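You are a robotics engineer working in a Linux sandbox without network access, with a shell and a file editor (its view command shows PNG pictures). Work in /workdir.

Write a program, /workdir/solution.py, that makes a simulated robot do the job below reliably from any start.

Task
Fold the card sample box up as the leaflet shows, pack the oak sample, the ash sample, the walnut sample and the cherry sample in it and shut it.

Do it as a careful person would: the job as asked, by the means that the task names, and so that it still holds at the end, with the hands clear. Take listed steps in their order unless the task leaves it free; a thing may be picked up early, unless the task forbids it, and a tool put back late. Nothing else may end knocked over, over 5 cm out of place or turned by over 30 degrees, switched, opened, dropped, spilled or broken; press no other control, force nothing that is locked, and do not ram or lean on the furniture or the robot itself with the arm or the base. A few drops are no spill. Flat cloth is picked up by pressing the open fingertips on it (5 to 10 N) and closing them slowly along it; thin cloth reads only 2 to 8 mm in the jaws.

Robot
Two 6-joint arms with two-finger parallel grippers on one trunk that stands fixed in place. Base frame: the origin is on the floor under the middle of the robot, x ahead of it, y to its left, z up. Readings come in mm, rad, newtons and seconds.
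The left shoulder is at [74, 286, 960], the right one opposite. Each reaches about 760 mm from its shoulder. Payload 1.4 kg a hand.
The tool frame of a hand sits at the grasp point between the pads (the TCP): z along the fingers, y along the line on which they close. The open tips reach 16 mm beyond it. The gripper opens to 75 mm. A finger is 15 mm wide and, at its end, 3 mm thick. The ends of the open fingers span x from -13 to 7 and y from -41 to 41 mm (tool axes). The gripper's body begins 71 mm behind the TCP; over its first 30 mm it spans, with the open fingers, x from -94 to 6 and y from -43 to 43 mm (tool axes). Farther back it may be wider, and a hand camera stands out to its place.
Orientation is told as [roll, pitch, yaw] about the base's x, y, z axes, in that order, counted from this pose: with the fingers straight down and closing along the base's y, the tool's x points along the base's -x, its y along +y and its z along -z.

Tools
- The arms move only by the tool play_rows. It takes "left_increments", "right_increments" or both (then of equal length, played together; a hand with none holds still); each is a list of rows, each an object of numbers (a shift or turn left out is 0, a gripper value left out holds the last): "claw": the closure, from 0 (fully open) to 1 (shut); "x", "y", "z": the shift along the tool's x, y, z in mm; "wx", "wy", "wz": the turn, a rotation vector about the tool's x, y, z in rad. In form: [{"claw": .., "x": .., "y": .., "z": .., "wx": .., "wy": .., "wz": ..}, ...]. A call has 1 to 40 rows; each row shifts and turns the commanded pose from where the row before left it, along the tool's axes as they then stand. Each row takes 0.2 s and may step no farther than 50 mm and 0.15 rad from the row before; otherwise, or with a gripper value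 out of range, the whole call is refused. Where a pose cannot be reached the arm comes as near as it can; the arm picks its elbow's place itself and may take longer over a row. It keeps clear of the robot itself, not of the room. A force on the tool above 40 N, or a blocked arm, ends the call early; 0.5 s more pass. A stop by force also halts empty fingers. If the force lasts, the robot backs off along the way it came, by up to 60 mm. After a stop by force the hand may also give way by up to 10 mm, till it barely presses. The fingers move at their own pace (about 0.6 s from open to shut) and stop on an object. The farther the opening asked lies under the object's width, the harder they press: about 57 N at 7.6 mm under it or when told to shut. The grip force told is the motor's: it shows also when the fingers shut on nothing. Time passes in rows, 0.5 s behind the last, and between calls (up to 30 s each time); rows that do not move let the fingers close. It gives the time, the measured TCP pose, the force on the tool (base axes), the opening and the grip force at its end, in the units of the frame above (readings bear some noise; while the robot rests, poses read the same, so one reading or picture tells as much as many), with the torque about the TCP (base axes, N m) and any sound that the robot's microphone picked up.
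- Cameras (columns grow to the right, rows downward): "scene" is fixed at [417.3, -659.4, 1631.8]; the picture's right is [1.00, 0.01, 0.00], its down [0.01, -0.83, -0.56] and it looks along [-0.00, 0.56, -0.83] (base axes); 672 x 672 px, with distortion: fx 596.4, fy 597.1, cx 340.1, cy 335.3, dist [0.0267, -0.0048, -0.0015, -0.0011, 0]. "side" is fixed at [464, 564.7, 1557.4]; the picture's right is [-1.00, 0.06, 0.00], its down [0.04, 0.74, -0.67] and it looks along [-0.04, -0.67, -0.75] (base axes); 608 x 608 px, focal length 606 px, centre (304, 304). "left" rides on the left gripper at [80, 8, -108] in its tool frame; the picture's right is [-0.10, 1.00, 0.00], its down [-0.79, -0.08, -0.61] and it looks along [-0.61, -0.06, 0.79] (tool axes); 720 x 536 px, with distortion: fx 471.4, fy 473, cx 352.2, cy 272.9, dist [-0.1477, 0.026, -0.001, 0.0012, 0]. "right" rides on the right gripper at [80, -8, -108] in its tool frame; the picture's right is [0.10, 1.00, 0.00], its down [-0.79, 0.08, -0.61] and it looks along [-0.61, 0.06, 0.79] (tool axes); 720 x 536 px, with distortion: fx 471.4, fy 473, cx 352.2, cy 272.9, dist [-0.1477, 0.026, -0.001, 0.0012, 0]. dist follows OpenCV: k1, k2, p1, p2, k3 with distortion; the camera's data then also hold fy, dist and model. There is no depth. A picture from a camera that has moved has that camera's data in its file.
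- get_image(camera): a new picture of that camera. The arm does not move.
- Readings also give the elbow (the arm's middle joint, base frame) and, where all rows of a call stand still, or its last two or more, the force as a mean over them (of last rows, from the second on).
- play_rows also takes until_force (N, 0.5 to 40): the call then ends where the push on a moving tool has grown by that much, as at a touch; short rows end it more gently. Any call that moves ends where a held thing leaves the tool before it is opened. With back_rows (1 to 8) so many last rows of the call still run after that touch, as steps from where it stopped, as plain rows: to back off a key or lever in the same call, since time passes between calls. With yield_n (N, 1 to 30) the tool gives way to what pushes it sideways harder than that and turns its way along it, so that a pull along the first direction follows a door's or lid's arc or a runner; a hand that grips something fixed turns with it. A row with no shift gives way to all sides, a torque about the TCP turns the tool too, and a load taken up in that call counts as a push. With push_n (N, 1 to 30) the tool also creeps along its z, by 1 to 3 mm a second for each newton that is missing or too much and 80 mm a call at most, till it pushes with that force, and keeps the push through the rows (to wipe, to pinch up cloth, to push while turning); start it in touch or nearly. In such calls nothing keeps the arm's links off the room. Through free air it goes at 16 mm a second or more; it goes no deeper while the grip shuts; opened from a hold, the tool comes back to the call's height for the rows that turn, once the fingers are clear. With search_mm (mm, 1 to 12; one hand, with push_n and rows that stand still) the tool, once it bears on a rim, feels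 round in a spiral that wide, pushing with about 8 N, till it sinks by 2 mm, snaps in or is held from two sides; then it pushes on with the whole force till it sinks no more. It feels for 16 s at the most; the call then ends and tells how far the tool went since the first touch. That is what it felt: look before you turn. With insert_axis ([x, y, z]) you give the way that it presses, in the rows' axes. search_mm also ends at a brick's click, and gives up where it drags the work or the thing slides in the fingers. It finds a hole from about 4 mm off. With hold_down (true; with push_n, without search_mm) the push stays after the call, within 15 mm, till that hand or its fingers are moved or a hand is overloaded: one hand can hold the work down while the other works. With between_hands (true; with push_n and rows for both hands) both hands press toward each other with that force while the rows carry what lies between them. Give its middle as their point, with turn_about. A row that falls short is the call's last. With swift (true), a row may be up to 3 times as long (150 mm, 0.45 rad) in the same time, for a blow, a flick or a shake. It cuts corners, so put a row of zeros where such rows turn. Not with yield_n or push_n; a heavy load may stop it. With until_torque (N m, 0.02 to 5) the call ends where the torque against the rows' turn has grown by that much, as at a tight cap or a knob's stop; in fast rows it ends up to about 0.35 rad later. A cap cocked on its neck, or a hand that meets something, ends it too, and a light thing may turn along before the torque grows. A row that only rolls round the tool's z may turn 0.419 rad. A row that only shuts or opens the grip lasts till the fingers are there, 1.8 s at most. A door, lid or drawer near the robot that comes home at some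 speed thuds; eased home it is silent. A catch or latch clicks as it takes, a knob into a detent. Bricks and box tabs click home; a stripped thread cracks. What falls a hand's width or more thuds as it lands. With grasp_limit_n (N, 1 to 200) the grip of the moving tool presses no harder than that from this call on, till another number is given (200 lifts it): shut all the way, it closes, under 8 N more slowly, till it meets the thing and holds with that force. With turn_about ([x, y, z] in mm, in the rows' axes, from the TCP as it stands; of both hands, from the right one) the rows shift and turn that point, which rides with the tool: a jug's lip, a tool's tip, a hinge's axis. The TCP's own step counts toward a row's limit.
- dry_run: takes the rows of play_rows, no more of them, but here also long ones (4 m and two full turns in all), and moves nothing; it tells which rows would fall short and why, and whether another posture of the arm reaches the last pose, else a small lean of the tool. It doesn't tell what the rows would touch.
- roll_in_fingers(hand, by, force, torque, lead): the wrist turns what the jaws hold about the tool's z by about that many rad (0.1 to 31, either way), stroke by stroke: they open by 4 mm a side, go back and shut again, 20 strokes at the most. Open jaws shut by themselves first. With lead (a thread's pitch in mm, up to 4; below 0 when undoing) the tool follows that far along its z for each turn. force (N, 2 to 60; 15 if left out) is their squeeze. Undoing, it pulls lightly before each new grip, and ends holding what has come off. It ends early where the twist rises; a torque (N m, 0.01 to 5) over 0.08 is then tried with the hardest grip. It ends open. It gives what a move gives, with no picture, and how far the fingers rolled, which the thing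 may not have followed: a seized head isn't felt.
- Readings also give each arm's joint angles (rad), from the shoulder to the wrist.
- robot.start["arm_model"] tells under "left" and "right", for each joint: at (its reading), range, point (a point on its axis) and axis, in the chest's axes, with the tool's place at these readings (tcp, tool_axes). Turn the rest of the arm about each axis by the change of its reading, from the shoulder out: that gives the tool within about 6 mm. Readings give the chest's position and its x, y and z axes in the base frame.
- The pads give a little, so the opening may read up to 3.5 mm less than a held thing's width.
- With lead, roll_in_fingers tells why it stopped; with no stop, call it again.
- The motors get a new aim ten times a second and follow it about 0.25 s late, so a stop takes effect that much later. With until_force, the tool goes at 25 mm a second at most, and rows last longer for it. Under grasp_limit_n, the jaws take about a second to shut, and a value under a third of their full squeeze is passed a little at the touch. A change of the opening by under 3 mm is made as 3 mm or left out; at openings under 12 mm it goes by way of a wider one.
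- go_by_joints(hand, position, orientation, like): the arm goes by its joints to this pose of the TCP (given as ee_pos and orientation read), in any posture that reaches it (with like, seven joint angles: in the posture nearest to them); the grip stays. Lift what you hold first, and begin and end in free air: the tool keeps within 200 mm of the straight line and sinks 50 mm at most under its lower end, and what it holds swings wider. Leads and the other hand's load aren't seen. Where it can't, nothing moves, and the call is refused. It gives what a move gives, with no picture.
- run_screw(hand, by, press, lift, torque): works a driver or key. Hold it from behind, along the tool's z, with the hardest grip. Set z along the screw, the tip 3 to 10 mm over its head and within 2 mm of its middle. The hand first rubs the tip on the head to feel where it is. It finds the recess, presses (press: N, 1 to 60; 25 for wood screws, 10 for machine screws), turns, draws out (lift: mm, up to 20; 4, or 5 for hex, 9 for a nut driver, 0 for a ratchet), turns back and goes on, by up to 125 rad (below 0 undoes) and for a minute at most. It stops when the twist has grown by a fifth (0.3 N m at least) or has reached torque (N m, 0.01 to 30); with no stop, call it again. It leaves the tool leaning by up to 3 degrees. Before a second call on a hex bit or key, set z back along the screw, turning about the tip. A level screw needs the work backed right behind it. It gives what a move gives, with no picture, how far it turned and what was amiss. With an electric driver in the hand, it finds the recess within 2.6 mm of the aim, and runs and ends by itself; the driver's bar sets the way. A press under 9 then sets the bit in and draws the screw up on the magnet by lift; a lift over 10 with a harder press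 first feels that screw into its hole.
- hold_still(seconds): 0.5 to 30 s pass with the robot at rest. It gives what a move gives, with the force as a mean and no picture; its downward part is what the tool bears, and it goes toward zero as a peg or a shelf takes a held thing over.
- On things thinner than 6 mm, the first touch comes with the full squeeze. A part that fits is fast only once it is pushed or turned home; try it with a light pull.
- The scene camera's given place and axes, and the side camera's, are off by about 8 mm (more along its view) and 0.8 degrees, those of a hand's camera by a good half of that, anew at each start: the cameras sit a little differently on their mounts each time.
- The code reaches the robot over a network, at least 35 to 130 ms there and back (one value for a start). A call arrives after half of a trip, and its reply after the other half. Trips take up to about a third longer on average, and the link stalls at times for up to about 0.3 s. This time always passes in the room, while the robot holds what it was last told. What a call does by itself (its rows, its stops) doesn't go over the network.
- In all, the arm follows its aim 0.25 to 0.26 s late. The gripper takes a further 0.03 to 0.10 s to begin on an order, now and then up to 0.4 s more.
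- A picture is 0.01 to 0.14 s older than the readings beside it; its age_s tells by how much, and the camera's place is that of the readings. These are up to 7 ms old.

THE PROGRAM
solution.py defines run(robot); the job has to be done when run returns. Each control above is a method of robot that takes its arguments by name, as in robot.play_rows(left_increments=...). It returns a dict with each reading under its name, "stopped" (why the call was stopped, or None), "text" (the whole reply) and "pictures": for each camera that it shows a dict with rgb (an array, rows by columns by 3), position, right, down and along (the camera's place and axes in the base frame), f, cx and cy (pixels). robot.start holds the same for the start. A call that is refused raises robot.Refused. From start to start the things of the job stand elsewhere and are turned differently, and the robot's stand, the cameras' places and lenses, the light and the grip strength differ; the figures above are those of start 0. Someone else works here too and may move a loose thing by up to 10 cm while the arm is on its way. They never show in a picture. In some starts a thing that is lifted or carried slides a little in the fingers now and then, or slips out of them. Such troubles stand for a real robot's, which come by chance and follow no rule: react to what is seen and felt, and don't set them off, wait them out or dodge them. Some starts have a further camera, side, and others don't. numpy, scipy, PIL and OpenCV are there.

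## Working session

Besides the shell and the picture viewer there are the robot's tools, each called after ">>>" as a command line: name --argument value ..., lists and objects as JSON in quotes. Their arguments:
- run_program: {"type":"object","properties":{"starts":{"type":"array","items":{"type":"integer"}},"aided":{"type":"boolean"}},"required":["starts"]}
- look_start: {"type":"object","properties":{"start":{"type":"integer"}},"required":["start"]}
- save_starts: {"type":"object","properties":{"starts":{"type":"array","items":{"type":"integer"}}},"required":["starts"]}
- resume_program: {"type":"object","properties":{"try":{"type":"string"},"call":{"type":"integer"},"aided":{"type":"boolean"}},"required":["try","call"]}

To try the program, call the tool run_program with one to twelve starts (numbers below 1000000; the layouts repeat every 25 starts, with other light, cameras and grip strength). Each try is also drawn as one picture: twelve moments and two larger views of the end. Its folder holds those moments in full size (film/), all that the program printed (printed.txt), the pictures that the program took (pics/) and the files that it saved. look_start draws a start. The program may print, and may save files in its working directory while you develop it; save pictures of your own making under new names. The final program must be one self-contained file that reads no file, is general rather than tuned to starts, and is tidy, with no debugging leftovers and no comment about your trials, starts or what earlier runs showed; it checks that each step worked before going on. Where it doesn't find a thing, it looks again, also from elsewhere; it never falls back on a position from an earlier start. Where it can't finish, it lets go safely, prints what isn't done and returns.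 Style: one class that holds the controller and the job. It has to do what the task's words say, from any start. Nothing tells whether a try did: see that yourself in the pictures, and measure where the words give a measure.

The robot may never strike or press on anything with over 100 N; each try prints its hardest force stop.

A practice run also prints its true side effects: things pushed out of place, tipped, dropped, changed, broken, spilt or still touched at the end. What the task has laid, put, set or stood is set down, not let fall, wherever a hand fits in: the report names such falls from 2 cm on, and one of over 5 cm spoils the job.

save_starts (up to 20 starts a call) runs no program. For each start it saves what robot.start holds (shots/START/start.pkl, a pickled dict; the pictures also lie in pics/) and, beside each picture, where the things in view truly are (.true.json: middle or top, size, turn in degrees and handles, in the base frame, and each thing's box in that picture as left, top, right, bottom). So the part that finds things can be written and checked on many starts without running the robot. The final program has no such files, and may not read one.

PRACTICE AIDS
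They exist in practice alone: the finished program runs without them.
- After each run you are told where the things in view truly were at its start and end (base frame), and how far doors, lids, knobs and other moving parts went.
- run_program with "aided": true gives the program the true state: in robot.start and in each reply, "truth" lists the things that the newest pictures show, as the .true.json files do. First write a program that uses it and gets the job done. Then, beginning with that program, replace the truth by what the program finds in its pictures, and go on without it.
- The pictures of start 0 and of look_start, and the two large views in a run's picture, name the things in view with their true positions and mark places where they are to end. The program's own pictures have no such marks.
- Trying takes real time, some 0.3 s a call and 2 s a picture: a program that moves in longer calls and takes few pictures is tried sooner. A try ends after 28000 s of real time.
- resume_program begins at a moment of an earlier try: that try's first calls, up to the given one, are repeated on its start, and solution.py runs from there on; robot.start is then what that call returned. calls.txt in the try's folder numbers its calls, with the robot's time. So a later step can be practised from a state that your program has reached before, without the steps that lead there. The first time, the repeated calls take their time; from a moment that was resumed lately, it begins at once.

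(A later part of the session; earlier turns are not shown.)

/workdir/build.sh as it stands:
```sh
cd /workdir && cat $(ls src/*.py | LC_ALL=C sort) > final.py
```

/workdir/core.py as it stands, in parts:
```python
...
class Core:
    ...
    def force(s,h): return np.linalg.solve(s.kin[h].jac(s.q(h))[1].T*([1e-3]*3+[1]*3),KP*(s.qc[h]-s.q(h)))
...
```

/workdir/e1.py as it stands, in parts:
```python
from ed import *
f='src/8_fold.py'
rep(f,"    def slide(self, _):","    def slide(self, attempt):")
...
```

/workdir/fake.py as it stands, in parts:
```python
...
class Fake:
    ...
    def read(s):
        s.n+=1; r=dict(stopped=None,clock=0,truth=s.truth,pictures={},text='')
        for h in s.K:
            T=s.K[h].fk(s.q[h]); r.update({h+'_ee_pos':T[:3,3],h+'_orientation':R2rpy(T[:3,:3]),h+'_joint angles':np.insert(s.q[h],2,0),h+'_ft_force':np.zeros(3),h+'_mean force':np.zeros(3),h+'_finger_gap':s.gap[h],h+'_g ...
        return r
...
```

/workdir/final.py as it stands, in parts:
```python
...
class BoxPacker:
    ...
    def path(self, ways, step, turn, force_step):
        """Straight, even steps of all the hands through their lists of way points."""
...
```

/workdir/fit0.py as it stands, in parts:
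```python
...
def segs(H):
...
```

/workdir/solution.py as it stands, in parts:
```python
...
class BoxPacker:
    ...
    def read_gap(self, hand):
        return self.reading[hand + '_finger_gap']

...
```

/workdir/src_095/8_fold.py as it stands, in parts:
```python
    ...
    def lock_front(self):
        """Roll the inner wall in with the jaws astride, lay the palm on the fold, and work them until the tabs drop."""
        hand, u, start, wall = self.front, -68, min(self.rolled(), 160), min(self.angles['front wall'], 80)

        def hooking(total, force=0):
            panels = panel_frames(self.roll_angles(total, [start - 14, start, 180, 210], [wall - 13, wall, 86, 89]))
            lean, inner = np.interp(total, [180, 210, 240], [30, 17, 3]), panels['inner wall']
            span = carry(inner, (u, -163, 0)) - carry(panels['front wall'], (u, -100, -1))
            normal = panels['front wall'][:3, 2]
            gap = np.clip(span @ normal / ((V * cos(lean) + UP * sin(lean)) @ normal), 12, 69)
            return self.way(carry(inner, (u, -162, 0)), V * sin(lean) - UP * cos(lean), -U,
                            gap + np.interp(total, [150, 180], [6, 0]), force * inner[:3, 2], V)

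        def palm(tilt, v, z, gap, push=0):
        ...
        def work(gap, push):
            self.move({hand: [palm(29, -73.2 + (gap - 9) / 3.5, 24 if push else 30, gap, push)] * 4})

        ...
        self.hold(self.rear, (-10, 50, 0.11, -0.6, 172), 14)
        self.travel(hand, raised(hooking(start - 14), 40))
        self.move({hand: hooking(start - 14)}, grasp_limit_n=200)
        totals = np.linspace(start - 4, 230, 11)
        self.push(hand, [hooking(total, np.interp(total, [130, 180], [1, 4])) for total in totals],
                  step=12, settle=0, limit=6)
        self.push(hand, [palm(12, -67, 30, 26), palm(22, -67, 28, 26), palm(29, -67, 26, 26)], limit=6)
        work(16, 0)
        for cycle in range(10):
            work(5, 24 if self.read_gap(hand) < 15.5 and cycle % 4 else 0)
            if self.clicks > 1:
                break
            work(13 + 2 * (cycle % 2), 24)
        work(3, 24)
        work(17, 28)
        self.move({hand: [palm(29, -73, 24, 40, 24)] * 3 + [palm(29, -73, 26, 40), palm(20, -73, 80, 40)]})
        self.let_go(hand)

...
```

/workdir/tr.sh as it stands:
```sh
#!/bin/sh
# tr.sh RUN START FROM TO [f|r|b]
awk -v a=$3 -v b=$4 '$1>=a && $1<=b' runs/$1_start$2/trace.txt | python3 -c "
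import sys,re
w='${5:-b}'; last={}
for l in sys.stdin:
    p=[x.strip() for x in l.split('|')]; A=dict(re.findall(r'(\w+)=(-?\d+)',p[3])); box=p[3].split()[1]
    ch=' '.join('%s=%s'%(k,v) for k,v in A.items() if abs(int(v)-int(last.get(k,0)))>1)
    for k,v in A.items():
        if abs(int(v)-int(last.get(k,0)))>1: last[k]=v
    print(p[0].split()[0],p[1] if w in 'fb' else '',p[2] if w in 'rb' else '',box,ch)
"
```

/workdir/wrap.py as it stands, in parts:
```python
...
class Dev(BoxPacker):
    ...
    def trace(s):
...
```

```bash
cd /workdir; grep -E "raise_front>|lock_front>" runs/094_start52*/log.txt | cut -c1-200; sed -n 1,200p wrap.py | grep -n "trace" ; ./tr.sh 094 528 655 730 f | cut -c1-170
```

```text
runs/094_start522/log.txt:696 raise_front> [-6,1,-1] fw=49 iw=58 | wt+13 iw-14
runs/094_start522/log.txt:756 lock_front> [-6,2,-1] fw=89 wt=90 iw=89 fs=89 ns=89 | wt-9 ffe-7
runs/094_start528/log.txt:647 raise_front> [6,1,3] fw=48 iw=59 | wt+12 iw-12
runs/094_start528/log.txt:713 lock_front> [2,2,2] fw=89 wt=89 iw=90 fs=89 ffe=90 ns=89 nfe=90 | nfe-7
1:"""dev wrapper round final.BoxPacker: truth logging/override, trace, checkpoints"""
2:import os,re,pickle,shutil,time,traceback,copy
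28:            if s.dev and 'left_ee_pos' in r: s.dev.reading=r; s.dev.trace()
56:    def trace(s):
64:        with open('trace.txt','a') as f: print(s.robot.calls,s.act,'|',' | '.join(o),'| box',I(np.r_[carry(invert(B),[*p[:2],0])[:2],wrap(p[2]-s.place[2])]),s.robot.T[''].get('tilt') or '',s.ang(s.true_angles(),True),file=f)
147:    except Exception: print(traceback.format_exc()[-1200:])
655 p[-68,-104,72] e[1,0,0] F[0,0,0] w[0,-1,1] g37/0  [-1,1,0] fw=50 iw=59 fs=83 fbe=81 ns=84 nfe=82 nbe=88
656 p[-68,-97,74] e[1,0,-1] F[0,0,0] w[0,-1,1] g37/0  [-1,1,0] fw=55
657 p[-68,-86,74] e[1,-2,0] F[0,1,-1] w[0,-1,1] g40/0  [-1,1,0] fw=61 wt=2 iw=63 nfe=84
658 p[-68,-75,72] e[1,-1,-2] F[0,1,1] w[0,0,0] g40/0  [-1,1,0] fw=67 iw=72
659 p[-68,-65,69] e[0,-2,1] F[0,2,-3] w[-1,0,-1] g40/0  [-1,1,0] fw=73 iw=74 ns=82 nfe=86
660 p[-68,-56,64] e[0,-1,-3] F[-1,1,-3] w[-1,0,-2] g40/0  [-1,1,0] fw=80 wt=5 iw=86 nfe=88
661 p[-68,-49,58] e[0,-3,-3] F[-1,2,-4] w[-1,-1,-3] g40/1  [-1,1,0] fw=86 iw=94 ffe=89
662 p[-68,-48,55] e[0,-3,-2] F[-1,1,-4] w[-1,-1,-2] g37/0  [-1,1,0] wt=7 iw=99
663 p[-68,-47,51] e[0,-4,0] F[-1,1,-6] w[-1,-1,-2] g37/0  [-1,1,0] iw=101
664 p[-68,-48,48] e[0,-2,0] F[-1,1,-5] w[-1,-1,-2] g34/0  [-1,1,0] fw=88 iw=105
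665 p[-68,-48,45] e[0,-1,1] F[0,0,-4] w[-1,-1,-2] g34/0  [-1,1,0] fw=90 iw=108 nfe=90
666 p[-68,-49,42] e[0,1,2] F[0,-1,-3] w[-1,-1,-3] g31/1  [-1,1,0] wt=9 iw=110
667 p[-68,-50,39] e[-1,1,3] F[0,-1,-4] w[-1,-1,-3] g31/0  [-1,1,0] iw=114
668 p[-68,-52,36] e[-1,3,5] F[-1,-1,-7] w[0,-1,-4] g27/6  [-1,1,0] wt=11 iw=116
669 p[-68,-54,33] e[-1,4,6] F[-1,-2,-9] w[0,-2,-5] g27/3  [-1,1,0] wt=13 ns=84
670 p[-68,-57,32] e[-1,4,6] F[-1,-2,-10] w[0,-1,-7] g26/2  [-1,1,0] 
671 p[-68,-59,32] e[-1,4,5] F[-1,-2,-11] w[0,-1,-7] g26/2  [-1,1,0] wt=15 iw=118
672 p[-68,-62,31] e[-1,4,5] F[-1,-1,-11] w[0,-1,-7] g26/1  [-1,1,0] 
673 p[-68,-64,30] e[-1,4,4] F[-1,-1,-10] w[0,-1,-7] g26/2  [-1,1,0] iw=120 fs=85
674 p[-68,-67,30] e[-1,4,4] F[-1,-1,-8] w[0,0,-6] g26/2  [-1,1,0] wt=17
675 p[-68,-67,29] e[0,2,4] F[0,-1,-6] w[0,-1,-6] g26/2  [-1,1,0] iw=122
676 p[-68,-67,29] e[0,2,4] F[-1,-1,-6] w[0,-1,-6] g26/2  [-1,1,0] ns=86
677 p[-68,-67,28] e[-1,2,3] F[-1,-1,-6] w[-1,-1,-6] g26/2  [-1,1,0] iw=125
678 p[-68,-67,27] e[-1,2,2] F[-1,-1,-6] w[-1,-1,-6] g26/2  [-1,1,0] 
679 p[-68,-67,27] e[-1,1,2] F[-1,-1,-6] w[-1,-1,-6] g26/2  [-1,1,0] wt=19 iw=127
680 p[-68,-67,26] e[-1,2,7] F[0,-2,-6] w[-1,-1,-6] g26/1  [-1,1,0] wt=15
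681 p[-68,-67,26] e[-6,3,12] F[-1,-2,-9] w[-1,-1,-6] g27/2  [-4,1,0] 
682 p[-68,-67,26] e[-5,3,12] F[-1,-2,-9] w[-1,-1,-6] g27/2  [-4,1,0] 
683 p[-68,-67,26] e[-6,5,12] F[-1,-3,-9] w[-1,-1,-6] g27/2  [-4,1,0] 
684 p[-68,-67,26] e[-4,3,9] F[0,0,0] w[-1,-1,-6] g27/2  [-3,1,0] wt=12
685 p[-68,-67,26] e[-9,4,14] F[-2,-3,-10] w[-1,-1,-6] g26/2  [-6,1,-1] 
686 p[-68,-67,26] e[-7,4,13] F[-2,-3,-10] w[-1,-1,-6] g27/3  [-5,2,-1] 
687 p[-68,-67,26] e[-8,5,14] F[-2,-3,-10] w[-1,-1,-6] g27/3  [-5,2,-1] 
688 p[-68,-67,26] e[-6,4,11] F[0,0,0] w[-1,-1,-6] g26/2  [-5,2,-1] iw=125
689 p[-68,-67,26] e[-5,3,10] F[-2,-2,-9] w[-1,-1,-6] g26/1  [-5,2,-1] 
690 p[-68,-67,26] e[-5,3,10] F[-2,-3,-10] w[-1,-1,-6] g26/1  [-5,2,-1] 
691 p[-68,-67,26] e[-6,3,10] F[-2,-3,-10] w[-1,-1,-6] g26/1  [-5,2,-1] 
692 p[-68,-71,30] e[-5,4,6] F[0,-2,-1] w[0,0,0] g18/15  [-5,2,-1] wt=24 iw=127 fs=87
693 p[-68,-74,30] e[-5,4,6] F[1,-2,-1] w[0,0,0] g12/36  [-5,2,-1] wt=39
694 p[56,-72,55] e[-9,3,4] F[0,-1,-27] w[0,0,-24] g15/14  [-5,2,-1] wt=36 iw=124
695 p[56,-74,55] e[-8,5,3] F[0,-2,-27] w[0,0,-24] g10/39  [-5,2,-1] wt=50 ns=88
696 p[56,-71,55] e[-8,2,3] F[0,0,-26] w[0,0,-24] g16/4  [-5,2,-1] wt=82 iw=83 fs=89
697 p[-68,-74,30] e[-5,2,2] F[2,-1,1] w[0,0,0] g9/32  [-5,2,0] wt=69 iw=111
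698 p[56,-72,55] e[-6,0,2] F[0,0,-26] w[0,0,-24] g13/0  [-5,2,0] iw=106
699 p[56,-74,55] e[-7,3,4] F[0,-2,-27] w[0,0,-24] g9/30  [-5,2,0] iw=110
700 p[56,-71,55] e[-6,2,2] F[0,0,-26] w[0,0,-24] g15/0  [-5,2,0] wt=88 iw=91 ffe=91
701 p[-68,-74,30] e[-5,1,0] F[2,-1,1] w[0,0,0] g9/33  [-5,2,0] wt=90
702 p[56,-75,55] e[-7,2,1] F[0,-1,-27] w[0,0,-24] g9/34  [-5,2,0] 
703 p[56,-71,55] e[-8,-2,-1] F[0,1,-29] w[0,0,-28] g17/0  [-5,2,0] 
704 p[-68,-73,80] e[0,-1,-2] F[0,0,0] w[0,0,0] g40/0  [-5,2,0] 
705 p[-30,-174,180] e[0,-1,2] F[0,0,-1] w[0,0,0] g40/0  [-5,2,0] 
706 p[-30,-174,180] e[0,-1,2] F[0,0,-1] w[0,0,0] g75/0  [-5,2,0] 
707 p[-30,-174,180] e[0,-1,2] F[0,0,-1] w[0,0,0] g75/0  [-5,2,0] 
708 p[-30,-174,180] e[-1,-2,2] F[0,0,-1] w[0,0,0] g75/0  [-5,2,-1] Nw=16
709 p[-30,-174,180] e[-1,-2,2] F[0,0,-1] w[0,0,0] g75/0  [-5,2,-1] 
714 p[-26,-176,180] e[-1,-2,2] F[0,0,-1] w[0,0,0] g75/0  [-2,0,0] 
715 p[-26,-176,180] e[-1,-2,2] F[0,0,-1] w[0,0,0] g75/0  [-2,0,0] 
716 p[-26,-176,180] e[-1,-2,2] F[0,0,-1] w[0,0,0] g75/0  [-2,0,0] 
717 p[-26,-176,180] e[-1,-2,2] F[0,0,-1] w[0,0,0] g75/0  [-2,0,0] 
718 p[-26,-176,180] e[-1,-2,2] F[0,0,-1] w[0,0,0] g75/0  [-2,0,0] 
719 p[-26,-176,180] e[-1,-2,2] F[0,0,-1] w[0,0,0] g75/0  [-1,0,0] 
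720 p[-26,-176,180] e[-1,-2,2] F[0,0,-1] w[0,0,0] g75/0  [-1,0,0] Fw=6
721 p[-26,-176,180] e[-1,-2,2] F[0,0,-1] w[0,0,0] g75/0  [-1,0,0] Fw=13
722 p[-26,-176,180] e[-1,-2,2] F[0,0,-1] w[0,0,0] g75/0  [-1,0,0] Fw=19
723 p[-26,-176,180] e[-1,-2,2] F[0,0,-1] w[0,0,0] g75/0  [-1,0,0] Fw=25
724 p[-26,-176,180] e[-1,-2,2] F[0,0,-1] w[0,0,0] g75/0  [-1,0,0] Fw=30
725 p[-26,-176,180] e[-1,-2,2] F[0,0,-1] w[0,0,0] g75/0  [-1,0,0] Fw=36
726 p[-26,-176,180] e[-1,-2,2] F[0,0,-1] w[0,0,0] g75/0  [-1,0,0] Fw=42
727 p[-26,-176,180] e[-1,-2,2] F[0,0,0] w[0,0,0] g75/0  [-1,0,0] Fw=17
728 p[-26,-176,180] e[-1,-2,2] F[0,0,0] w[0,0,0] g75/0  [-1,0,0] 
729 p[-26,-176,180] e[-1,-2,2] F[0,0,0] w[0,0,0] g75/0  [-1,0,0] 
```

```bash
cd /workdir && cat wrap.py; sed -n 1,200p exp.py | grep -n "^class"; grep -n -A28 "^class Adopt" exp.py; ls runs | grep -E "start(19|119|419|619)$"
```

```text
"""dev wrapper round final.BoxPacker: truth logging/override, trace, checkpoints"""
import os,re,pickle,shutil,time,traceback,copy
os.environ['OMP_NUM_THREADS']=os.environ['OPENBLAS_NUM_THREADS']='1'
import numpy as np,cv2
cv2.setNumThreads(1)
import final
from final import *
np.set_printoptions(precision=1,suppress=True,linewidth=200)
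SHORT={n:''.join(w[0] for w in n.split()) for n in HINGES}; SHORT.update({'far side':'fs','flap':'flap','lid':'lid','far wing':'Fw','near wing':'Nw'})
I=lambda v:str(np.round(v).astype(int).tolist()).replace(' ','')
def tname(n,mirror):
    far,near=('right','left')[::mirror]
    return {'flap':'lid flap'}.get(n,n.replace('wing','lid wing').replace('far',far).replace('near',near))
class Proxy:
    def __init__(s,robot): s.r=robot; s.start=robot.start; s.Refused=robot.Refused; s.T={}; s.seen=set(); s.calls=0; s.dev=None; s.note(robot.start)
    def note(s,r):
        for l in r.get('text','').split('\n'):
            if re.search('sound|click|hear|thud|micro',l): print('   SOUND',s.calls,l[:150],[k for k in r if 'hear' in k])
        if r.get('stopped') or any('reach' in k for k in r): print('   STOP',s.calls,r.get('stopped'),[(k,r[k]) for k in r if 'reach' in k],r.get('text','')[:200].replace('\n','/'))
        if 'truth' not in r: return
        s.seen=set()
        for t in r['truth']:
            n=t['name'].replace('card sample box','').strip(); o=s.T.get(n); s.T[n]=t; s.seen.add(n)
            if o and (n=='' or 'sample' in n) and s.dev and size(np.subtract(o['centre'],t['centre']))>20 and s.dev.act not in('slide','transfer'): print('   JUMP',n or 'box',I(o['centre']),I(t['centre']),'call',s.calls,s.dev.act)
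    def __getattr__(s,name):
        def call(**kw):
            r=getattr(s.r,name)(**kw); s.calls+=1; s.note(r)
            if s.dev and 'left_ee_pos' in r: s.dev.reading=r; s.dev.trace()
            if name=='get_image': r['pictures'][kw['camera']]['call']=s.calls
            return r
        return call
class Dev(BoxPacker):
    vision=False; adopt=False; fake=False; stop=None; act=''
    def __init__(s,robot,ck=None):
        p=Proxy(robot); s.G=np.eye(4); s.count=0; s.skip=0; s.depth=0; s.looks=0; s.t0=time.time()
        if ck:
            o=pickle.load(open(ck,'rb')); p.T,p.calls=o.pop('T'),o.pop('calls'); p.start=dict(robot.start,pictures=o.pop('cams')); s.lifts=dict.fromkeys(HINGES,0); s.__dict__.update(o); s.skip=s.count+(4 if int(ck.split('runs/')[1][:3])<=68 else 0); s.count=0; s.t0=time.time()
            s.robot=p; s.troubles=(RuntimeError,robot.Refused); print('resumed at call',p.calls)
            if 'left_ee_pos' in robot.start and not s.fake and not s.adopt: assert np.allclose(robot.start['left_ee_pos'],s.reading['left_ee_pos'],atol=3),'wrong checkpoint'
        else: super().__init__(p)
        p.dev=s
        if not s.fake: shutil.copy('/workdir/final.py','final_used.py')
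    def true_place(s):
        T=s.robot.T; b=T['']; a=np.radians(b['yaw']); c=complex(*b['centre'][:2]); seen=s.robot.seen
        pv={'left side':(-91.6,0),'right side':(91.6,0),'front wall':(0,-76.6),'back wall':(0,76.6)}; flat=lambda n:n in seen and abs(T[n]['now'])<3
        if flat('back wall'): pv['lid']=(0,124.5)
        if flat('back wall') and flat('lid'): pv['lid flap']=(0,267.6)
        if flat('front wall'): pv['wall top']=(0,-124.5)
        A=np.array([complex(*p) for n,p in pv.items() if n in seen]+[0]); Z=np.array([complex(*T[n]['pivot'][:2]) for n in pv if n in seen]+[c])
        if len(A)>=4: a=np.angle(((Z-Z.mean())*np.conj(A-A.mean())).sum()); c=Z.mean()-A.mean()*np.exp(1j*a)
        return s.mine(np.array([c.real,c.imag,np.degrees(a)+90]))
    def mine(s,p): return np.r_[carry(s.G,[p[0],p[1],0])[:2],wrap(p[2]+np.degrees(np.arctan2(s.G[1,0],s.G[0,0])))]
    def true_angles(s): return {n:float(s.robot.T.get(tname(n,s.mirror),{}).get('now',0)) for n in HINGES}
    def true_sample(s,w): t=s.robot.T[w+' sample']; return s.mine([*t['centre'][:2],t['yaw']-90])
    def ang(s,A,seen=False): return ' '.join('%s=%.0f'%(SHORT[n],a) for n,a in A.items() if abs(a)>1.5 and (not seen or tname(n,s.mirror) in s.robot.seen))
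    def trace(s):
        if s.fake or '' not in s.robot.T or not all(hasattr(a,'way') for a in s.arms.values()): return
        B=s.box_frame(); o=[]
        for h in(s.front,s.rear):
            a=s.arms[h]; w=a.way; T=s.true_pose(h); q=s.read_joints(h); J=s.jacobian(h,q,w.at)[1][:3]/1000
            F=np.linalg.lstsq(J.T/(STIFFNESS*FRICTION)[:,None],(a.sent_joints-q)/FRICTION,rcond=None)[0]; R=B[:3,:3].T
            o.append('p%s e%s F%s w%s g%.0f/%.0f'%(I(carry(invert(B),carry(w.pose,w.at))),I(R@(carry(T,w.at)-carry(w.pose,w.at))),I(R@F),I(R@(w.force+a.extra)),s.read_gap(h),s.reading[h+'_grasp_force']))
        p=s.true_place()
        with open('trace.txt','a') as f: print(s.robot.calls,s.act,'|',' | '.join(o),'| box',I(np.r_[carry(invert(B),[*p[:2],0])[:2],wrap(p[2]-s.place[2])]),s.robot.T[''].get('tilt') or '',s.ang(s.true_angles(),True),file=f)
    def survey(s):
        if s.skip: return
        super().survey()
        print('edge %d home %s'%(s.table_edge,I(s.home)))
        s.count=0; s.save('survey')
    def find_samples(s,woods):
        if s.count+1<=s.skip and not s.depth: return
        super().find_samples(woods)
        if '' in s.robot.T: print('samples err',[I(np.r_[(p-s.true_sample(w))[:2],wrap((p-s.true_sample(w))[2])]) for w,p in s.samples.items() if w in woods and w+' sample' in s.robot.T])
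    def sight_blank(s,*a):
        if a[0]==6: return super().sight_blank(*a)
        s.count+=1
        if s.count<=s.skip: return
        s.act='sight'; super().sight_blank(*a); s.save('sighted')
    def calibrate_fixed_cameras(s):
        n=s.robot.calls; super().calibrate_fixed_cameras(); print('edge trusted',s.trusted,s.robot.calls-n)
    def calibrate(s):
        super().calibrate(); o=''
        if '' in s.robot.T: s.G=np.eye(4); p=s.true_place(); s.G=s.box_frame()@invert(s.box_frame(p)); o='place err %s'%(s.place-p)
        for h in HANDS:
            E=np.array([difference(x.view.pose,s.camera_pose(x.view)) for x in s.sightings if x.view.camera==h]); o+=' | %s n%d res %s cam %s'%(h[0],len(E),np.median(abs(E[:,:3]),0),s.arms[h].error[12:15])
        print('calib',o)
        pickle.dump([(s.light(x.view),x.doubt,x.seen,x.round,x.place) for x in s.sightings],open('sightings.pkl','wb'))
    @staticmethod
    def light(v): return SimpleNamespace(**{k:x for k,x in vars(v).items() if k not in('colour','card','brown','lens')},lens={k:x for k,x in v.lens.items() if k!='rgb'})
    def track(s,views,hinges):
        if '' not in s.robot.T:
            s.looks+=1; pr=(s.place.copy(),dict(s.angles)); r=super().track(views,hinges); A=s.angles
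            pickle.dump(dict(views=[s.light(v) for v in views],colour=s.table_colour,prior=pr,true=(s.place,dict(A)),hinges=hinges,mirror=s.mirror,doing=s.doing,act=s.act,home=s.home,packed=set(s.packed)),open('look_%02d.pkl'%s.looks,'wb'))
            print('%d %s> %s %s | %.2f'%(s.robot.calls,s.act,I(np.r_[(s.place-s.home)[:2],wrap(s.place[2]-s.home[2])]),' '.join('%s=%.0f'%(SHORT[n],a) for n,a in A.items() if abs(a-pr[1][n])>3),r)); return r
        place,A=s.true_place(),s.true_angles(); s.looks+=1
        pickle.dump(dict(views=[s.light(v) for v in views],colour=s.table_colour,prior=(s.place.copy(),dict(s.angles)),true=(place,A),hinges=hinges,mirror=s.mirror,doing=s.doing,act=s.act,home=s.home,packed=set(s.packed)),open('look_%02d.pkl'%s.looks,'wb'))
        ch={n:a for n,a in A.items() if abs(a-s.told.get(n,0))>2.5} if hasattr(s,'told') else A; s.told=A
        o='%d %s> %s %s'%(s.robot.calls,s.act,I(np.r_[(place-s.home)[:2],wrap(place[2]-s.home[2])]),' '.join('%s=%.0f'%(SHORT[n],a) for n,a in ch.items() if abs(a)>1.5 or hasattr(s,'first')))
        s.first=1
        if s.vision:
            r=super().track(views,hinges); e=np.r_[(s.place-place)[:2],wrap(s.place[2]-place[2])]
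            o+=' |%s%s %s'%(' SHARE %.2f'%r if r<.84 else '',' ERR %s'%e if size(e[:2])>2.5 or abs(e[2])>.9 else '',' '.join('%s%+.0f'%(SHORT[n],s.angles[n]-a) for n,a in A.items() if abs(s.angles[n]-a)>5))
        else: s.place,s.angles,r=place,A,1
        print(o); return r
    def still_there(s,h,w,*a):
        sp=s.spot; got=[]; s.spot=lambda *b:(got.append(sp(*b)),got[-1])[1]; e=s.samples[w].copy()
        try: r=super().still_there(h,w,*a)
        finally: del s.spot
        if not s.fake and got[0][1] is not None and w+' sample' in s.robot.T: d=got[0][1]-s.true_sample(w); print('  S',s.robot.calls,w,'%.2f'%got[0][0],'err',I(np.r_[d[:2],wrap(d[2])]),'moved',I((got[0][1]-e)[:2]),r)
        return r
    def label_area(s,view,u,v):
        r=super().label_area(view,u,v)
        if not s.fake and '' in s.robot.T:
            B=invert(s.box_frame()); P=[carry(B,[*s.true_sample(w)[:2],TABLE])[:2] for w in WOODS if w+' sample' in s.robot.T]
            print('  L',s.robot.calls,' '.join('%s%s%.2f'%('*' if b==v else '','full' if any(size(p-(u,b))<22 for p in P) else 'empty',super(Dev,s).label_area(view,u,b)) for b,_ in SLOTS),'| other u',' '.join('%s%.2f'%('full' if any(size(p-(-u,b))<22 for p in P) else 'empty',super(Dev,s).label_area(view,-u,b)) for b,_ in SLOTS))
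        return r
    def step(s,doing,*a,**k):
        if s.depth: return super().step(doing,*a,**k)
        s.count+=1
        if s.count<=s.skip: return
        if s.stop and s.stop in doing: raise KeyboardInterrupt
        s.depth=1; n=s.robot.calls
        try: super().step(doing,*a,**k)
        finally: s.depth=0
        if s.robot.calls>n: s.save(doing)
    def save(s,doing):
        if s.fake: return
        o={k:v for k,v in s.__dict__.items() if k not in('robot','troubles')}; o['reading']={k:v for k,v in s.reading.items() if k!='pictures'}
        o['sightings']=[SimpleNamespace(**dict(vars(x),view=s.light(x.view))) for x in s.sightings]
        if doing=='survey': o['count']=1e-9
        pickle.dump(dict(o,T=s.robot.T,calls=s.robot.calls,cams=dict.fromkeys(s.robot.start['pictures'])),open('ck_%04d.pkl'%s.robot.calls,'wb'))
        with open('steps.txt','a') as f: print(s.robot.calls,doing,'%.0fs'%(time.time()-s.t0),file=f)
    def back_off(s):
        print('   back_off at call',s.robot.calls,s.act); super().back_off()
def _tag(name):
    def f(s,*a,**k):
        s.act=name; return getattr(super(Dev,s),name)(*a,**k)
    setattr(Dev,name,f)
for n in 'slide pinch fold_side fold_ear right_side raise_front push_front lock_front fold_wing fold_flap break_back raise_back lay_lid shut transfer hover peer'.split(): _tag(n)
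def go(robot,cks=None,cls=None,**kw):
    st=int(re.search(r'start(\d+)',os.getcwd()).group(1)) if 'start' in os.getcwd() else -1; ck=(cks or {}).get(st)
    for k,v in kw.items(): setattr(Dev,k,v)
    import sys; out=sys.stdout; sys.stdout=open('log.txt','w',buffering=1)
    Dev.st=st; s=(cls or Dev)(robot,ck and '/workdir/runs/%03d_start%d/ck_%04d.pkl'%(ck[0],st,ck[1]))
    try: s.finish()
    except KeyboardInterrupt: print('stop')
    except Exception: print(traceback.format_exc()[-1200:])
    print('calls',s.robot.calls,'real %.0f s cpu %.0f s'%(time.time()-s.t0,time.process_time())); sys.stdout=out; print(s.doing)
4:class Look(Dev):
17:class OneCam(Dev):
23:class Redo(Dev):
29:class Nudge(Dev):
43:class Adopt(Dev):
53:class Upright(Adopt):
60:class Skew(Dev):
43:class Adopt(Dev):
44-    """go on in a resumed unaided try from another run's checkpoint"""
45-    adopt=True; twist=None; guess={}
46-    def finish(s):
47-        if s.twist is not None: final.EAR_TWISTS['near back ear']=s.twist
48-        for h in HANDS: s.resync(h); s.arms[h].way=s.arms[h].way._replace(gap=75)
49-        s.angles.update(s.guess); s.look(); s.look(['near back ear'])
50-        super().finish()
51-
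52-
53-class Upright(Adopt):
54-    guess={'near side':66,'near back ear':3}
55-    def turn_ear_in(s,sign,end,attempt):
56-        if s.angles[SIDES[sign]+' side']<68 and end=='back': s.set_upright(sign)
57-        super().turn_ear_in(sign,end,attempt)
58-
59-
60-class Skew(Dev):
61-    """begin with wrong heights, as a badly calibrated arm would"""
62-    def __init__(s,robot,ck=None):
63-        super().__init__(robot,ck)
64-        if not ck: s.lifts.update({508:{'lid':-8,'near wing':-9},501:{'lid':-8,'far wing':-9},504:{'lid':9,'near side':-10},528:{'lid':-10,'flap':-10},522:{'lid':-6,'far side':-10}}.get(s.st,{}))
65-    def look(s,*a):
66-        r=super().look(*a); L={SHORT[n]:round(x) for n,x in s.lifts.items() if x}
67-        if L!=getattr(s,'told_lifts',None): print('   lifts',L); s.told_lifts=L
68-        return r
060_start19
061_start19
062_start19
064_start19
072_start119
078_start419
091_start619
```

```bash
cd /workdir && cat > r6.py <<'E'
import glob,re,numpy as np
for f in sorted(glob.glob('runs/0[6-9]*/trace.txt')+glob.glob('runs/1*/trace.txt')):
    if int(f[5:8])<67: continue
    L=[l for l in open(f) if ' lock_front ' in l]
    if not L: continue
    R=[]
    for l in L:
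        p=l.split('|'); m=re.match(r' p(\[.*?\]) e(\[.*?\]) F(\[.*?\]) w(\[.*?\]) g(\d+)/(-?\d+)',p[1]); P,e,F,w=(eval(x) for x in m.groups()[:4])
        A=dict(re.findall(r'(\w+)=(-?\d+)',p[3])); R.append((int(l.split()[0]),P,e,w,int(m.group(5)),int(A.get('wt',0)),eval(p[3].split()[1])))
    i=[k for k,r in enumerate(R) if r[1]==[-68,-71,30]]; j=[k for k,r in enumerate(R) if r[1]==[-68,-73,80]]
    if not i or not j: continue
    i,j=i[0],j[0]; C=R[i:j]
    lost=sum(1 for l in open(f.replace('trace','log')) if 'left the tool' in l and R[0][0]<=int(l.split()[1])<=R[j][0])
    print(f[5:-10].replace('_start',':'),'lost',lost,'n',len(C),'box',C[0][6],'e0',C[0][2],'maxz',max(r[2][2] for r in C),' '.join('%d/%d'%(r[4],r[5]) for r in C[:7]))
E
python3 r6.py
```

```text
067:0 lost 1 n 10 box [-1, 1, 0] e0 [1, 2, 2] maxz 4 18/29 10/50 14/46 9/54 15/70 9/70 13/82
067:10 lost 1 n 10 box [1, 1, 0] e0 [1, 3, 2] maxz 5 18/29 9/51 14/53 9/58 15/70 9/70 12/82
067:13 lost 3 n 16 box [-2, 4, -1] e0 [1, 5, 4] maxz 4 18/27 10/48 14/45 10/52 14/73 10/70 13/70
067:15 lost 0 n 10 box [-1, 1, 0] e0 [2, 1, 2] maxz 5 17/31 9/53 13/50 8/57 14/69 9/71 12/82
067:17 lost 0 n 6 box [-1, 0, 0] e0 [1, 1, 3] maxz 4 18/29 9/50 13/82 9/84 9/84 17/89
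067:27 lost 2 n 10 box [-1, 2, 0] e0 [3, 4, 1] maxz 2 18/31 9/54 13/52 8/58 15/70 9/69 13/81
067:30 lost 5 n 8 box [-5, 5, -1] e0 [-2, 8, 5] maxz 5 18/20 10/44 14/62 9/75 15/83 9/84 9/84
067:31 lost 1 n 10 box [-3, 3, -1] e0 [1, 4, 1] maxz 4 17/33 9/54 14/54 8/59 14/69 9/70 13/84
068:18 lost 0 n 10 box [-1, -1, 0] e0 [0, 0, 5] maxz 5 17/29 9/51 12/50 9/56 15/69 9/70 13/82
068:20 lost 6 n 10 box [-11, 3, 0] e0 [1, 4, 4] maxz 6 17/25 9/47 14/42 10/50 15/73 9/70 13/84
068:21 lost 4 n 16 box [-3, 5, 0] e0 [-1, 8, 3] maxz 4 17/26 10/49 13/48 9/54 15/72 10/70 13/70
068:24 lost 5 n 10 box [-2, 3, 0] e0 [0, 5, 3] maxz 5 17/29 10/47 12/47 9/55 15/69 9/70 13/82
068:28 lost 3 n 12 box [-8, -2, 0] e0 [-7, 0, 7] maxz 7 18/23 12/38 15/35 11/46 15/58 9/62 13/69
068:33 lost 0 n 10 box [0, 0, 0] e0 [0, 2, 4] maxz 4 17/29 9/50 14/56 8/60 15/70 9/71 12/82
068:41 lost 1 n 8 box [-1, 2, 0] e0 [0, 3, 4] maxz 5 17/30 10/47 13/52 9/74 15/86 9/88 9/88
069:22 lost 1 n 10 box [-1, 2, 0] e0 [1, 3, 2] maxz 5 18/30 9/52 14/51 8/58 14/70 9/70 13/83
070:22 lost 4 n 6 box [-4, 2, -1] e0 [0, 4, 3] maxz 3 18/28 10/50 13/82 9/84 9/84 17/90
071:22 lost 1 n 10 box [-2, 1, 0] e0 [-1, 2, 3] maxz 5 18/30 9/51 14/52 9/57 15/70 9/70 13/83
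074:216 lost 1 n 10 box [1, 3, 0] e0 [-1, 4, 3] maxz 7 18/28 10/50 12/48 9/54 15/70 9/69 13/86
074:229 lost 2 n 8 box [-2, 1, 0] e0 [1, 3, 3] maxz 5 18/29 10/50 13/72 9/70 15/86 9/87 9/87
074:233 lost 1 n 10 box [0, 1, 0] e0 [1, 2, 3] maxz 3 18/28 10/49 12/49 9/56 15/69 9/72 13/82
074:243 lost 1 n 10 box [-1, 2, 0] e0 [0, 3, 3] maxz 5 18/28 10/48 13/48 9/55 15/70 9/70 13/82
076:205 lost 1 n 6 box [-1, 1, 0] e0 [2, 2, 2] maxz 2 17/33 10/49 13/86 9/87 9/87 17/89
076:210 lost 1 n 10 box [0, 0, 0] e0 [0, 2, 3] maxz 5 17/29 9/51 12/51 9/57 15/69 9/69 13/82
076:216 lost 6 n 16 box [-1, 14, 0] e0 [0, 15, 4] maxz 7 18/21 10/43 14/42 10/50 15/74 10/70 13/70
076:229 lost 8 n 10 box [-9, 6, 2] e0 [2, 8, 3] maxz 6 18/28 10/49 13/47 9/55 15/70 9/70 14/85
076:33 lost 3 n 10 box [-5, 2, 1] e0 [0, 4, 3] maxz 4 17/29 9/50 14/54 9/58 14/69 9/69 13/82
076:41 lost 3 n 10 box [-2, 3, 1] e0 [0, 5, 4] maxz 7 17/29 10/46 13/46 9/56 15/70 9/69 13/83
081:501 lost 0 n 8 box [0, 0, 0] e0 [1, 1, 0] maxz 4 17/31 9/52 14/58 8/62 15/85 9/87 9/87
081:503 lost 1 n 10 box [0, 2, 0] e0 [2, 2, 2] maxz 7 18/29 9/51 12/50 9/56 15/71 9/70 13/86
081:504 lost 2 n 16 box [-2, 2, 0] e0 [0, 3, 4] maxz 6 18/26 12/43 14/43 10/51 13/76 13/74 14/75
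081:505 lost 2 n 10 box [-1, 2, 0] e0 [2, 3, 2] maxz 4 17/32 10/48 13/51 9/56 15/69 9/69 13/82
081:507 lost 1 n 10 box [0, 3, 0] e0 [1, 3, 3] maxz 6 17/30 10/48 13/50 9/55 15/70 9/69 13/86
081:510 lost 2 n 8 box [-1, 3, 0] e0 [1, 5, 3] maxz 3 17/29 9/53 13/58 9/75 15/83 9/85 9/85
081:515 lost 1 n 10 box [-2, 2, 0] e0 [1, 3, 2] maxz 4 17/29 9/51 14/47 9/54 15/70 9/69 13/83
081:518 lost 6 n 10 box [-6, -1, 0] e0 [-3, 0, 6] maxz 6 17/29 10/46 14/47 9/56 15/72 9/70 13/84
082:505 lost 1 n 8 box [0, 3, 0] e0 [1, 5, 2] maxz 3 17/31 10/48 13/71 9/70 15/86 9/87 9/87
082:508 lost 1 n 12 box [0, 2, 0] e0 [0, 3, 4] maxz 5 17/29 10/46 14/44 9/55 15/74 11/70 14/70
082:516 lost 3 n 12 box [-8, 0, 0] e0 [-8, 2, 9] maxz 10 18/20 11/40 14/38 10/49 16/81 9/69 13/70
082:522 lost 7 n 10 box [-4, 4, -1] e0 [0, 6, 2] maxz 5 18/27 10/50 12/48 10/55 15/70 10/70 14/86
082:528 lost 1 n 6 box [0, 2, 0] e0 [0, 4, 2] maxz 4 17/29 11/46 13/82 9/83 9/83 17/89
082:535 lost 3 n 10 box [-3, 5, 0] e0 [0, 6, 4] maxz 5 17/28 10/46 13/47 9/54 15/71 9/69 13/82
092:623 lost 1 n 10 box [-1, 1, 0] e0 [4, 3, 0] maxz 3 18/31 9/52 14/50 9/56 15/69 9/70 13/82
094:501 lost 1 n 10 box [-1, 1, 0] e0 [1, 2, 2] maxz 6 17/30 9/52 14/52 8/58 15/70 9/69 13/86
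094:504 lost 1 n 16 box [-1, 2, 0] e0 [0, 4, 4] maxz 6 18/27 10/48 14/44 10/53 15/76 12/73 14/75
094:508 lost 2 n 16 box [-1, 0, 0] e0 [-1, 3, 4] maxz 5 19/28 15/31 15/32 15/32 15/32 11/42 14/39
094:522 lost 1 n 10 box [0, 1, 0] e0 [1, 2, 2] maxz 6 17/32 10/49 13/52 8/58 14/70 9/70 13/86
094:528 lost 2 n 12 box [-5, 2, -1] e0 [-5, 4, 6] maxz 6 18/24 12/39 15/36 10/50 16/82 9/69 13/70
094:623 lost 3 n 10 box [-1, 3, 0] e0 [1, 6, 2] maxz 3 18/28 9/51 14/47 10/53 15/71 9/69 14/82
```

```bash
cd /workdir && cat > r7.py <<'E'
import glob
# unaided: lock_front segments by their timing signature
for f in sorted(glob.glob('runs/*/calls.txt')):
    if int(f[5:8])<72: continue
    import os
    if os.path.exists(f.replace('calls','log')): continue
    C=[l.split() for l in open(f) if l[0].isdigit()]
    if len(C)<900: continue
    t=[float(c[1]) for c in C]; d=[b-a for a,b in zip([0]+t,t)]; segs=[];cur=[]
    for c,x in zip(C,d):
        if c[3]=='get_image':
            if cur: segs.append(cur); cur=[]
        else: cur.append((c[3],x))
    o=[]
    for s in segs:
        if len(s)>40:
            k=0
            for n,x in s[-7::-1]:
                if n=='play_rows' and x>1.2: k+=1
                else: break
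            if k>=4 and 2.6<s[-6][1]<3.6: o.append('%d/%d'%(sum(n=='go_by_joints' for n,_ in s)//2,k))
    print(f[5:-10].replace('_start',':'),','.join(o),end=' | ')
E
python3 r7.py
```

```text
072:101 2/16 | 072:102 1/10 | 072:104 2/22 | 072:106 1/10 | 072:107 1/10 | 072:112 1/10 | 072:119 0/8 | 072:123 1/10 | 073:200 1/10 | 073:203 7/8 | 073:205 2/12 | 073:208 2/10 | 073:210 2/9 | 073:215 1/10 | 073:216 2/10 | 073:222 1/10 | 077:309 1/10 | 077:311 1/8 | 077:313 1/10 | 077:314 1/12 | 077:316 2/9 | 077:317 5/18 | 077:318 1/10 | 077:320 0/6 | 078:400 2/10 | 078:404 1/10 | 078:406 0/12 | 078:408 1/10 | 078:412 1/10 | 078:419 1/6 | 078:421 2/12 | 078:424 1/10 | 083:602 1/10 | 083:604 1/16 | 083:609 1/8 | 083:611 1/10 | 083:613 1/10 | 090:605 1/10 | 090:614 1/10 | 090:617 1/16 | 090:618 2/10 | 090:620 1/10 | 090:700 2/10 | 091:601 2/16 | 091:603 0/12 | 091:608 1/10 | 091:616 1/10 | 091:619 0/10 | 091:623 5/10 | 095:706 3/10 | 095:707 1/10 | 095:710 1/12 | 095:712 0/10 | 095:716 4/10 | 095:723 2/9 | 096:708 1/10 | 096:715 3/12 | 096:721 1/10 | 096:722 1/10 | 096:724 1/10 | 096:725 2/12 | 097:701 1/10 | 097:702 0/10 | 097:703 4/18 | 097:704 0/8 | 097:705 1/10 | 097:709 0/12 | 097:711 1/12 | 098:713 1/10 | 098:714 4/12 | 098:717 1/16 | 098:718 0/10 | 098:719 7/23,0/10 | 098:720 2/10 | 
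```

```bash
cd /workdir && sed -e "s#o.append('%d/%d'%(sum(n=='go_by_joints' for n,_ in s)//2,k))#o.append(''.join('W' if x>1.9 else '.' for _,x in s[-6-k:-6]))#" -e "s#    print(f\[5#    if any('WWWW' in x or len(x)>16 for x in o): print(f[5#" r7.py > r8.py; python3 r8.py; echo; grep -n " lock_front " runs/094_start508/trace.txt | awk '{print $1}' | cut -d: -f2 | sed -n '1p;$p'; ./tr.sh 094 508 722 746 f | cut -c1-130
```

```text
072:104 WW......WW......WW.... | 077:317 .WW..WW..WW..W.... | 097:703 .WWW.....WW....... | 098:719 .WW......WW......WW....,.WW....... | 
683
744
722 p[-68,-67,26] e[1,2,6] F[-2,-1,-9] w[-1,-1,-6] g25/2  [-1,2,1] fw=90 wt=17 iw=127 fs=86 ffe=90 fbe=82 ns=86 nfe=90 nbe=79
723 p[-68,-71,30] e[-1,3,4] F[0,-1,-1] w[0,0,0] g19/2  [-1,0,0] wt=28 iw=124
724 p[-68,-71,30] e[-2,4,5] F[-1,-2,-1] w[0,0,0] g15/10  [-2,2,0] wt=31 iw=127
725 p[-68,-71,30] e[-2,4,5] F[0,0,0] w[0,0,0] g15/10  [-2,2,0] 
726 p[-68,-71,30] e[-2,4,5] F[0,0,0] w[0,0,0] g15/10  [-2,2,0] fs=88 ns=88
727 p[-68,-71,30] e[-1,2,5] F[-1,-1,-2] w[0,0,0] g15/10  [-2,2,0] 
728 p[-68,-74,30] e[-1,3,5] F[-1,-1,-2] w[0,0,0] g11/36  [-2,2,0] wt=42
729 p[56,-72,55] e[-3,3,5] F[1,0,-29] w[0,0,-24] g14/14  [-2,2,0] wt=39 iw=125
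730 p[56,-74,55] e[-3,5,5] F[2,-1,-28] w[0,0,-24] g10/38  [-2,2,0] wt=48
731 p[56,-71,55] e[-2,3,3] F[1,0,-28] w[0,0,-24] g14/17  [-2,2,0] wt=78 iw=89
732 p[56,-74,55] e[-3,5,3] F[2,-1,-28] w[0,0,-24] g12/40  [-2,2,0] wt=72 iw=101
733 p[56,-72,55] e[-2,3,3] F[1,0,-28] w[0,0,-24] g13/3  [-2,2,0] 
734 p[56,-74,55] e[-3,5,3] F[2,-1,-28] w[0,0,-24] g9/59  [-2,2,0] wt=70 iw=110
735 p[56,-71,55] e[-3,2,1] F[1,0,-26] w[0,0,-24] g15/0  [-2,2,0] wt=84 iw=95
736 p[-68,-74,30] e[-1,1,-1] F[1,-1,2] w[0,0,0] g9/48  [-1,2,0] wt=86
737 p[56,-75,55] e[-3,2,1] F[1,-1,-28] w[0,0,-24] g9/47  [-1,2,0] 
738 p[56,-71,55] e[-4,-2,-3] F[1,2,-29] w[0,0,-28] g17/0  [-2,2,0] wt=89 iw=91
739 p[-68,-73,80] e[-1,0,-2] F[0,0,-1] w[0,0,0] g40/0  [-2,2,0] 
740 p[-19,-173,180] e[0,0,0] F[0,0,-1] w[0,0,0] g40/0  [-2,2,0] 
741 p[-19,-173,180] e[0,0,0] F[0,0,-1] w[0,0,0] g75/0  [-2,2,0] 
742 p[-19,-173,180] e[0,0,0] F[0,0,-1] w[0,0,0] g75/0  [-2,2,0] 
743 p[-19,-173,180] e[0,0,0] F[0,0,-1] w[0,0,0] g75/0  [-2,2,1] Nw=17
744 p[-19,-173,180] e[0,0,0] F[0,0,-1] w[0,0,0] g75/0  [-2,2,1] 
```

```bash
cd /workdir && python3 - <<'E'
p='src/8_fold.py'; s=open(p).read()
old='''        for cycle in range(10):
            work(5, 24 if self.read_gap(hand) < 15.5 and cycle % 4 else 0)
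            if self.clicks > 1:
                break
            work(13 + 2 * (cycle % 2), 24)
        work(3, 24)
'''
new='''        for cycle in range(12):
            wedged = self.read_gap(hand) >= 15.5
            work(5, 24 if cycle % 4 and not wedged else 0)
            if self.clicks > 1 or (wedged and cycle == 3):
                break
            work(13 + 2 * (cycle % 2), 24)
        if self.clicks < 2:
            raise RuntimeError('the tabs have not dropped into their slots')
        work(3, 24)
'''
assert s.count(old)==1; s=s.replace(old,new)
old='''and work them until the tabs drop."""
'''
new='''and work them until the tabs drop.

        Only a locked wall bears the palm, so before that the jaws must not open wide while it presses.
        """
'''
assert s.count(old)==1; s=s.replace(old,new)
open(p,'w').write(s)
open('exp.py','a').write('''

class Abort(Dev):
    """break off the first passes of the lock, to practise the retry"""
    passes=0; presses=0
    def lock_front(s):
        s.passes+=1; s.presses=0; super().lock_front()
    def move(s,ways,*a,**k):
        super().move(ways,*a,**k)
        w=ways.get(s.front)
        if s.act=='lock_front' and isinstance(w,list) and len(w)==4 and w[0].gap in(13,15) and w[0].force[2]<-20:
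            s.presses+=1
            if s.passes==1 and s.presses==2 and s.clicks<1: raise RuntimeError('forced abort')
''')
E
sh build.sh; cat mk.sh; sh mk.sh "cls=Abort,vision=True,stop='creasing the far wing'"; cat solution.py; python3 -c "import exp"
```

```text
# sh mk.sh 'cls=Exp,cks={..}' : build final.py and write the dev solution.py
cd /workdir && sh build.sh && printf "import sys\nsys.path.insert(0,'/workdir')\nfrom wrap import go\nfrom exp import *\n\n\ndef run(robot):\n    go(robot,$1)\n" > solution.py && cd /tmp && python3 -c "import runpy; runpy.run_path('/workdir/solution.py')['run']" && echo ok
ok
import sys
sys.path.insert(0,'/workdir')
from wrap import go
from exp import *


def run(robot):
    go(robot,cls=Abort,vision=True,stop='creasing the far wing')
```

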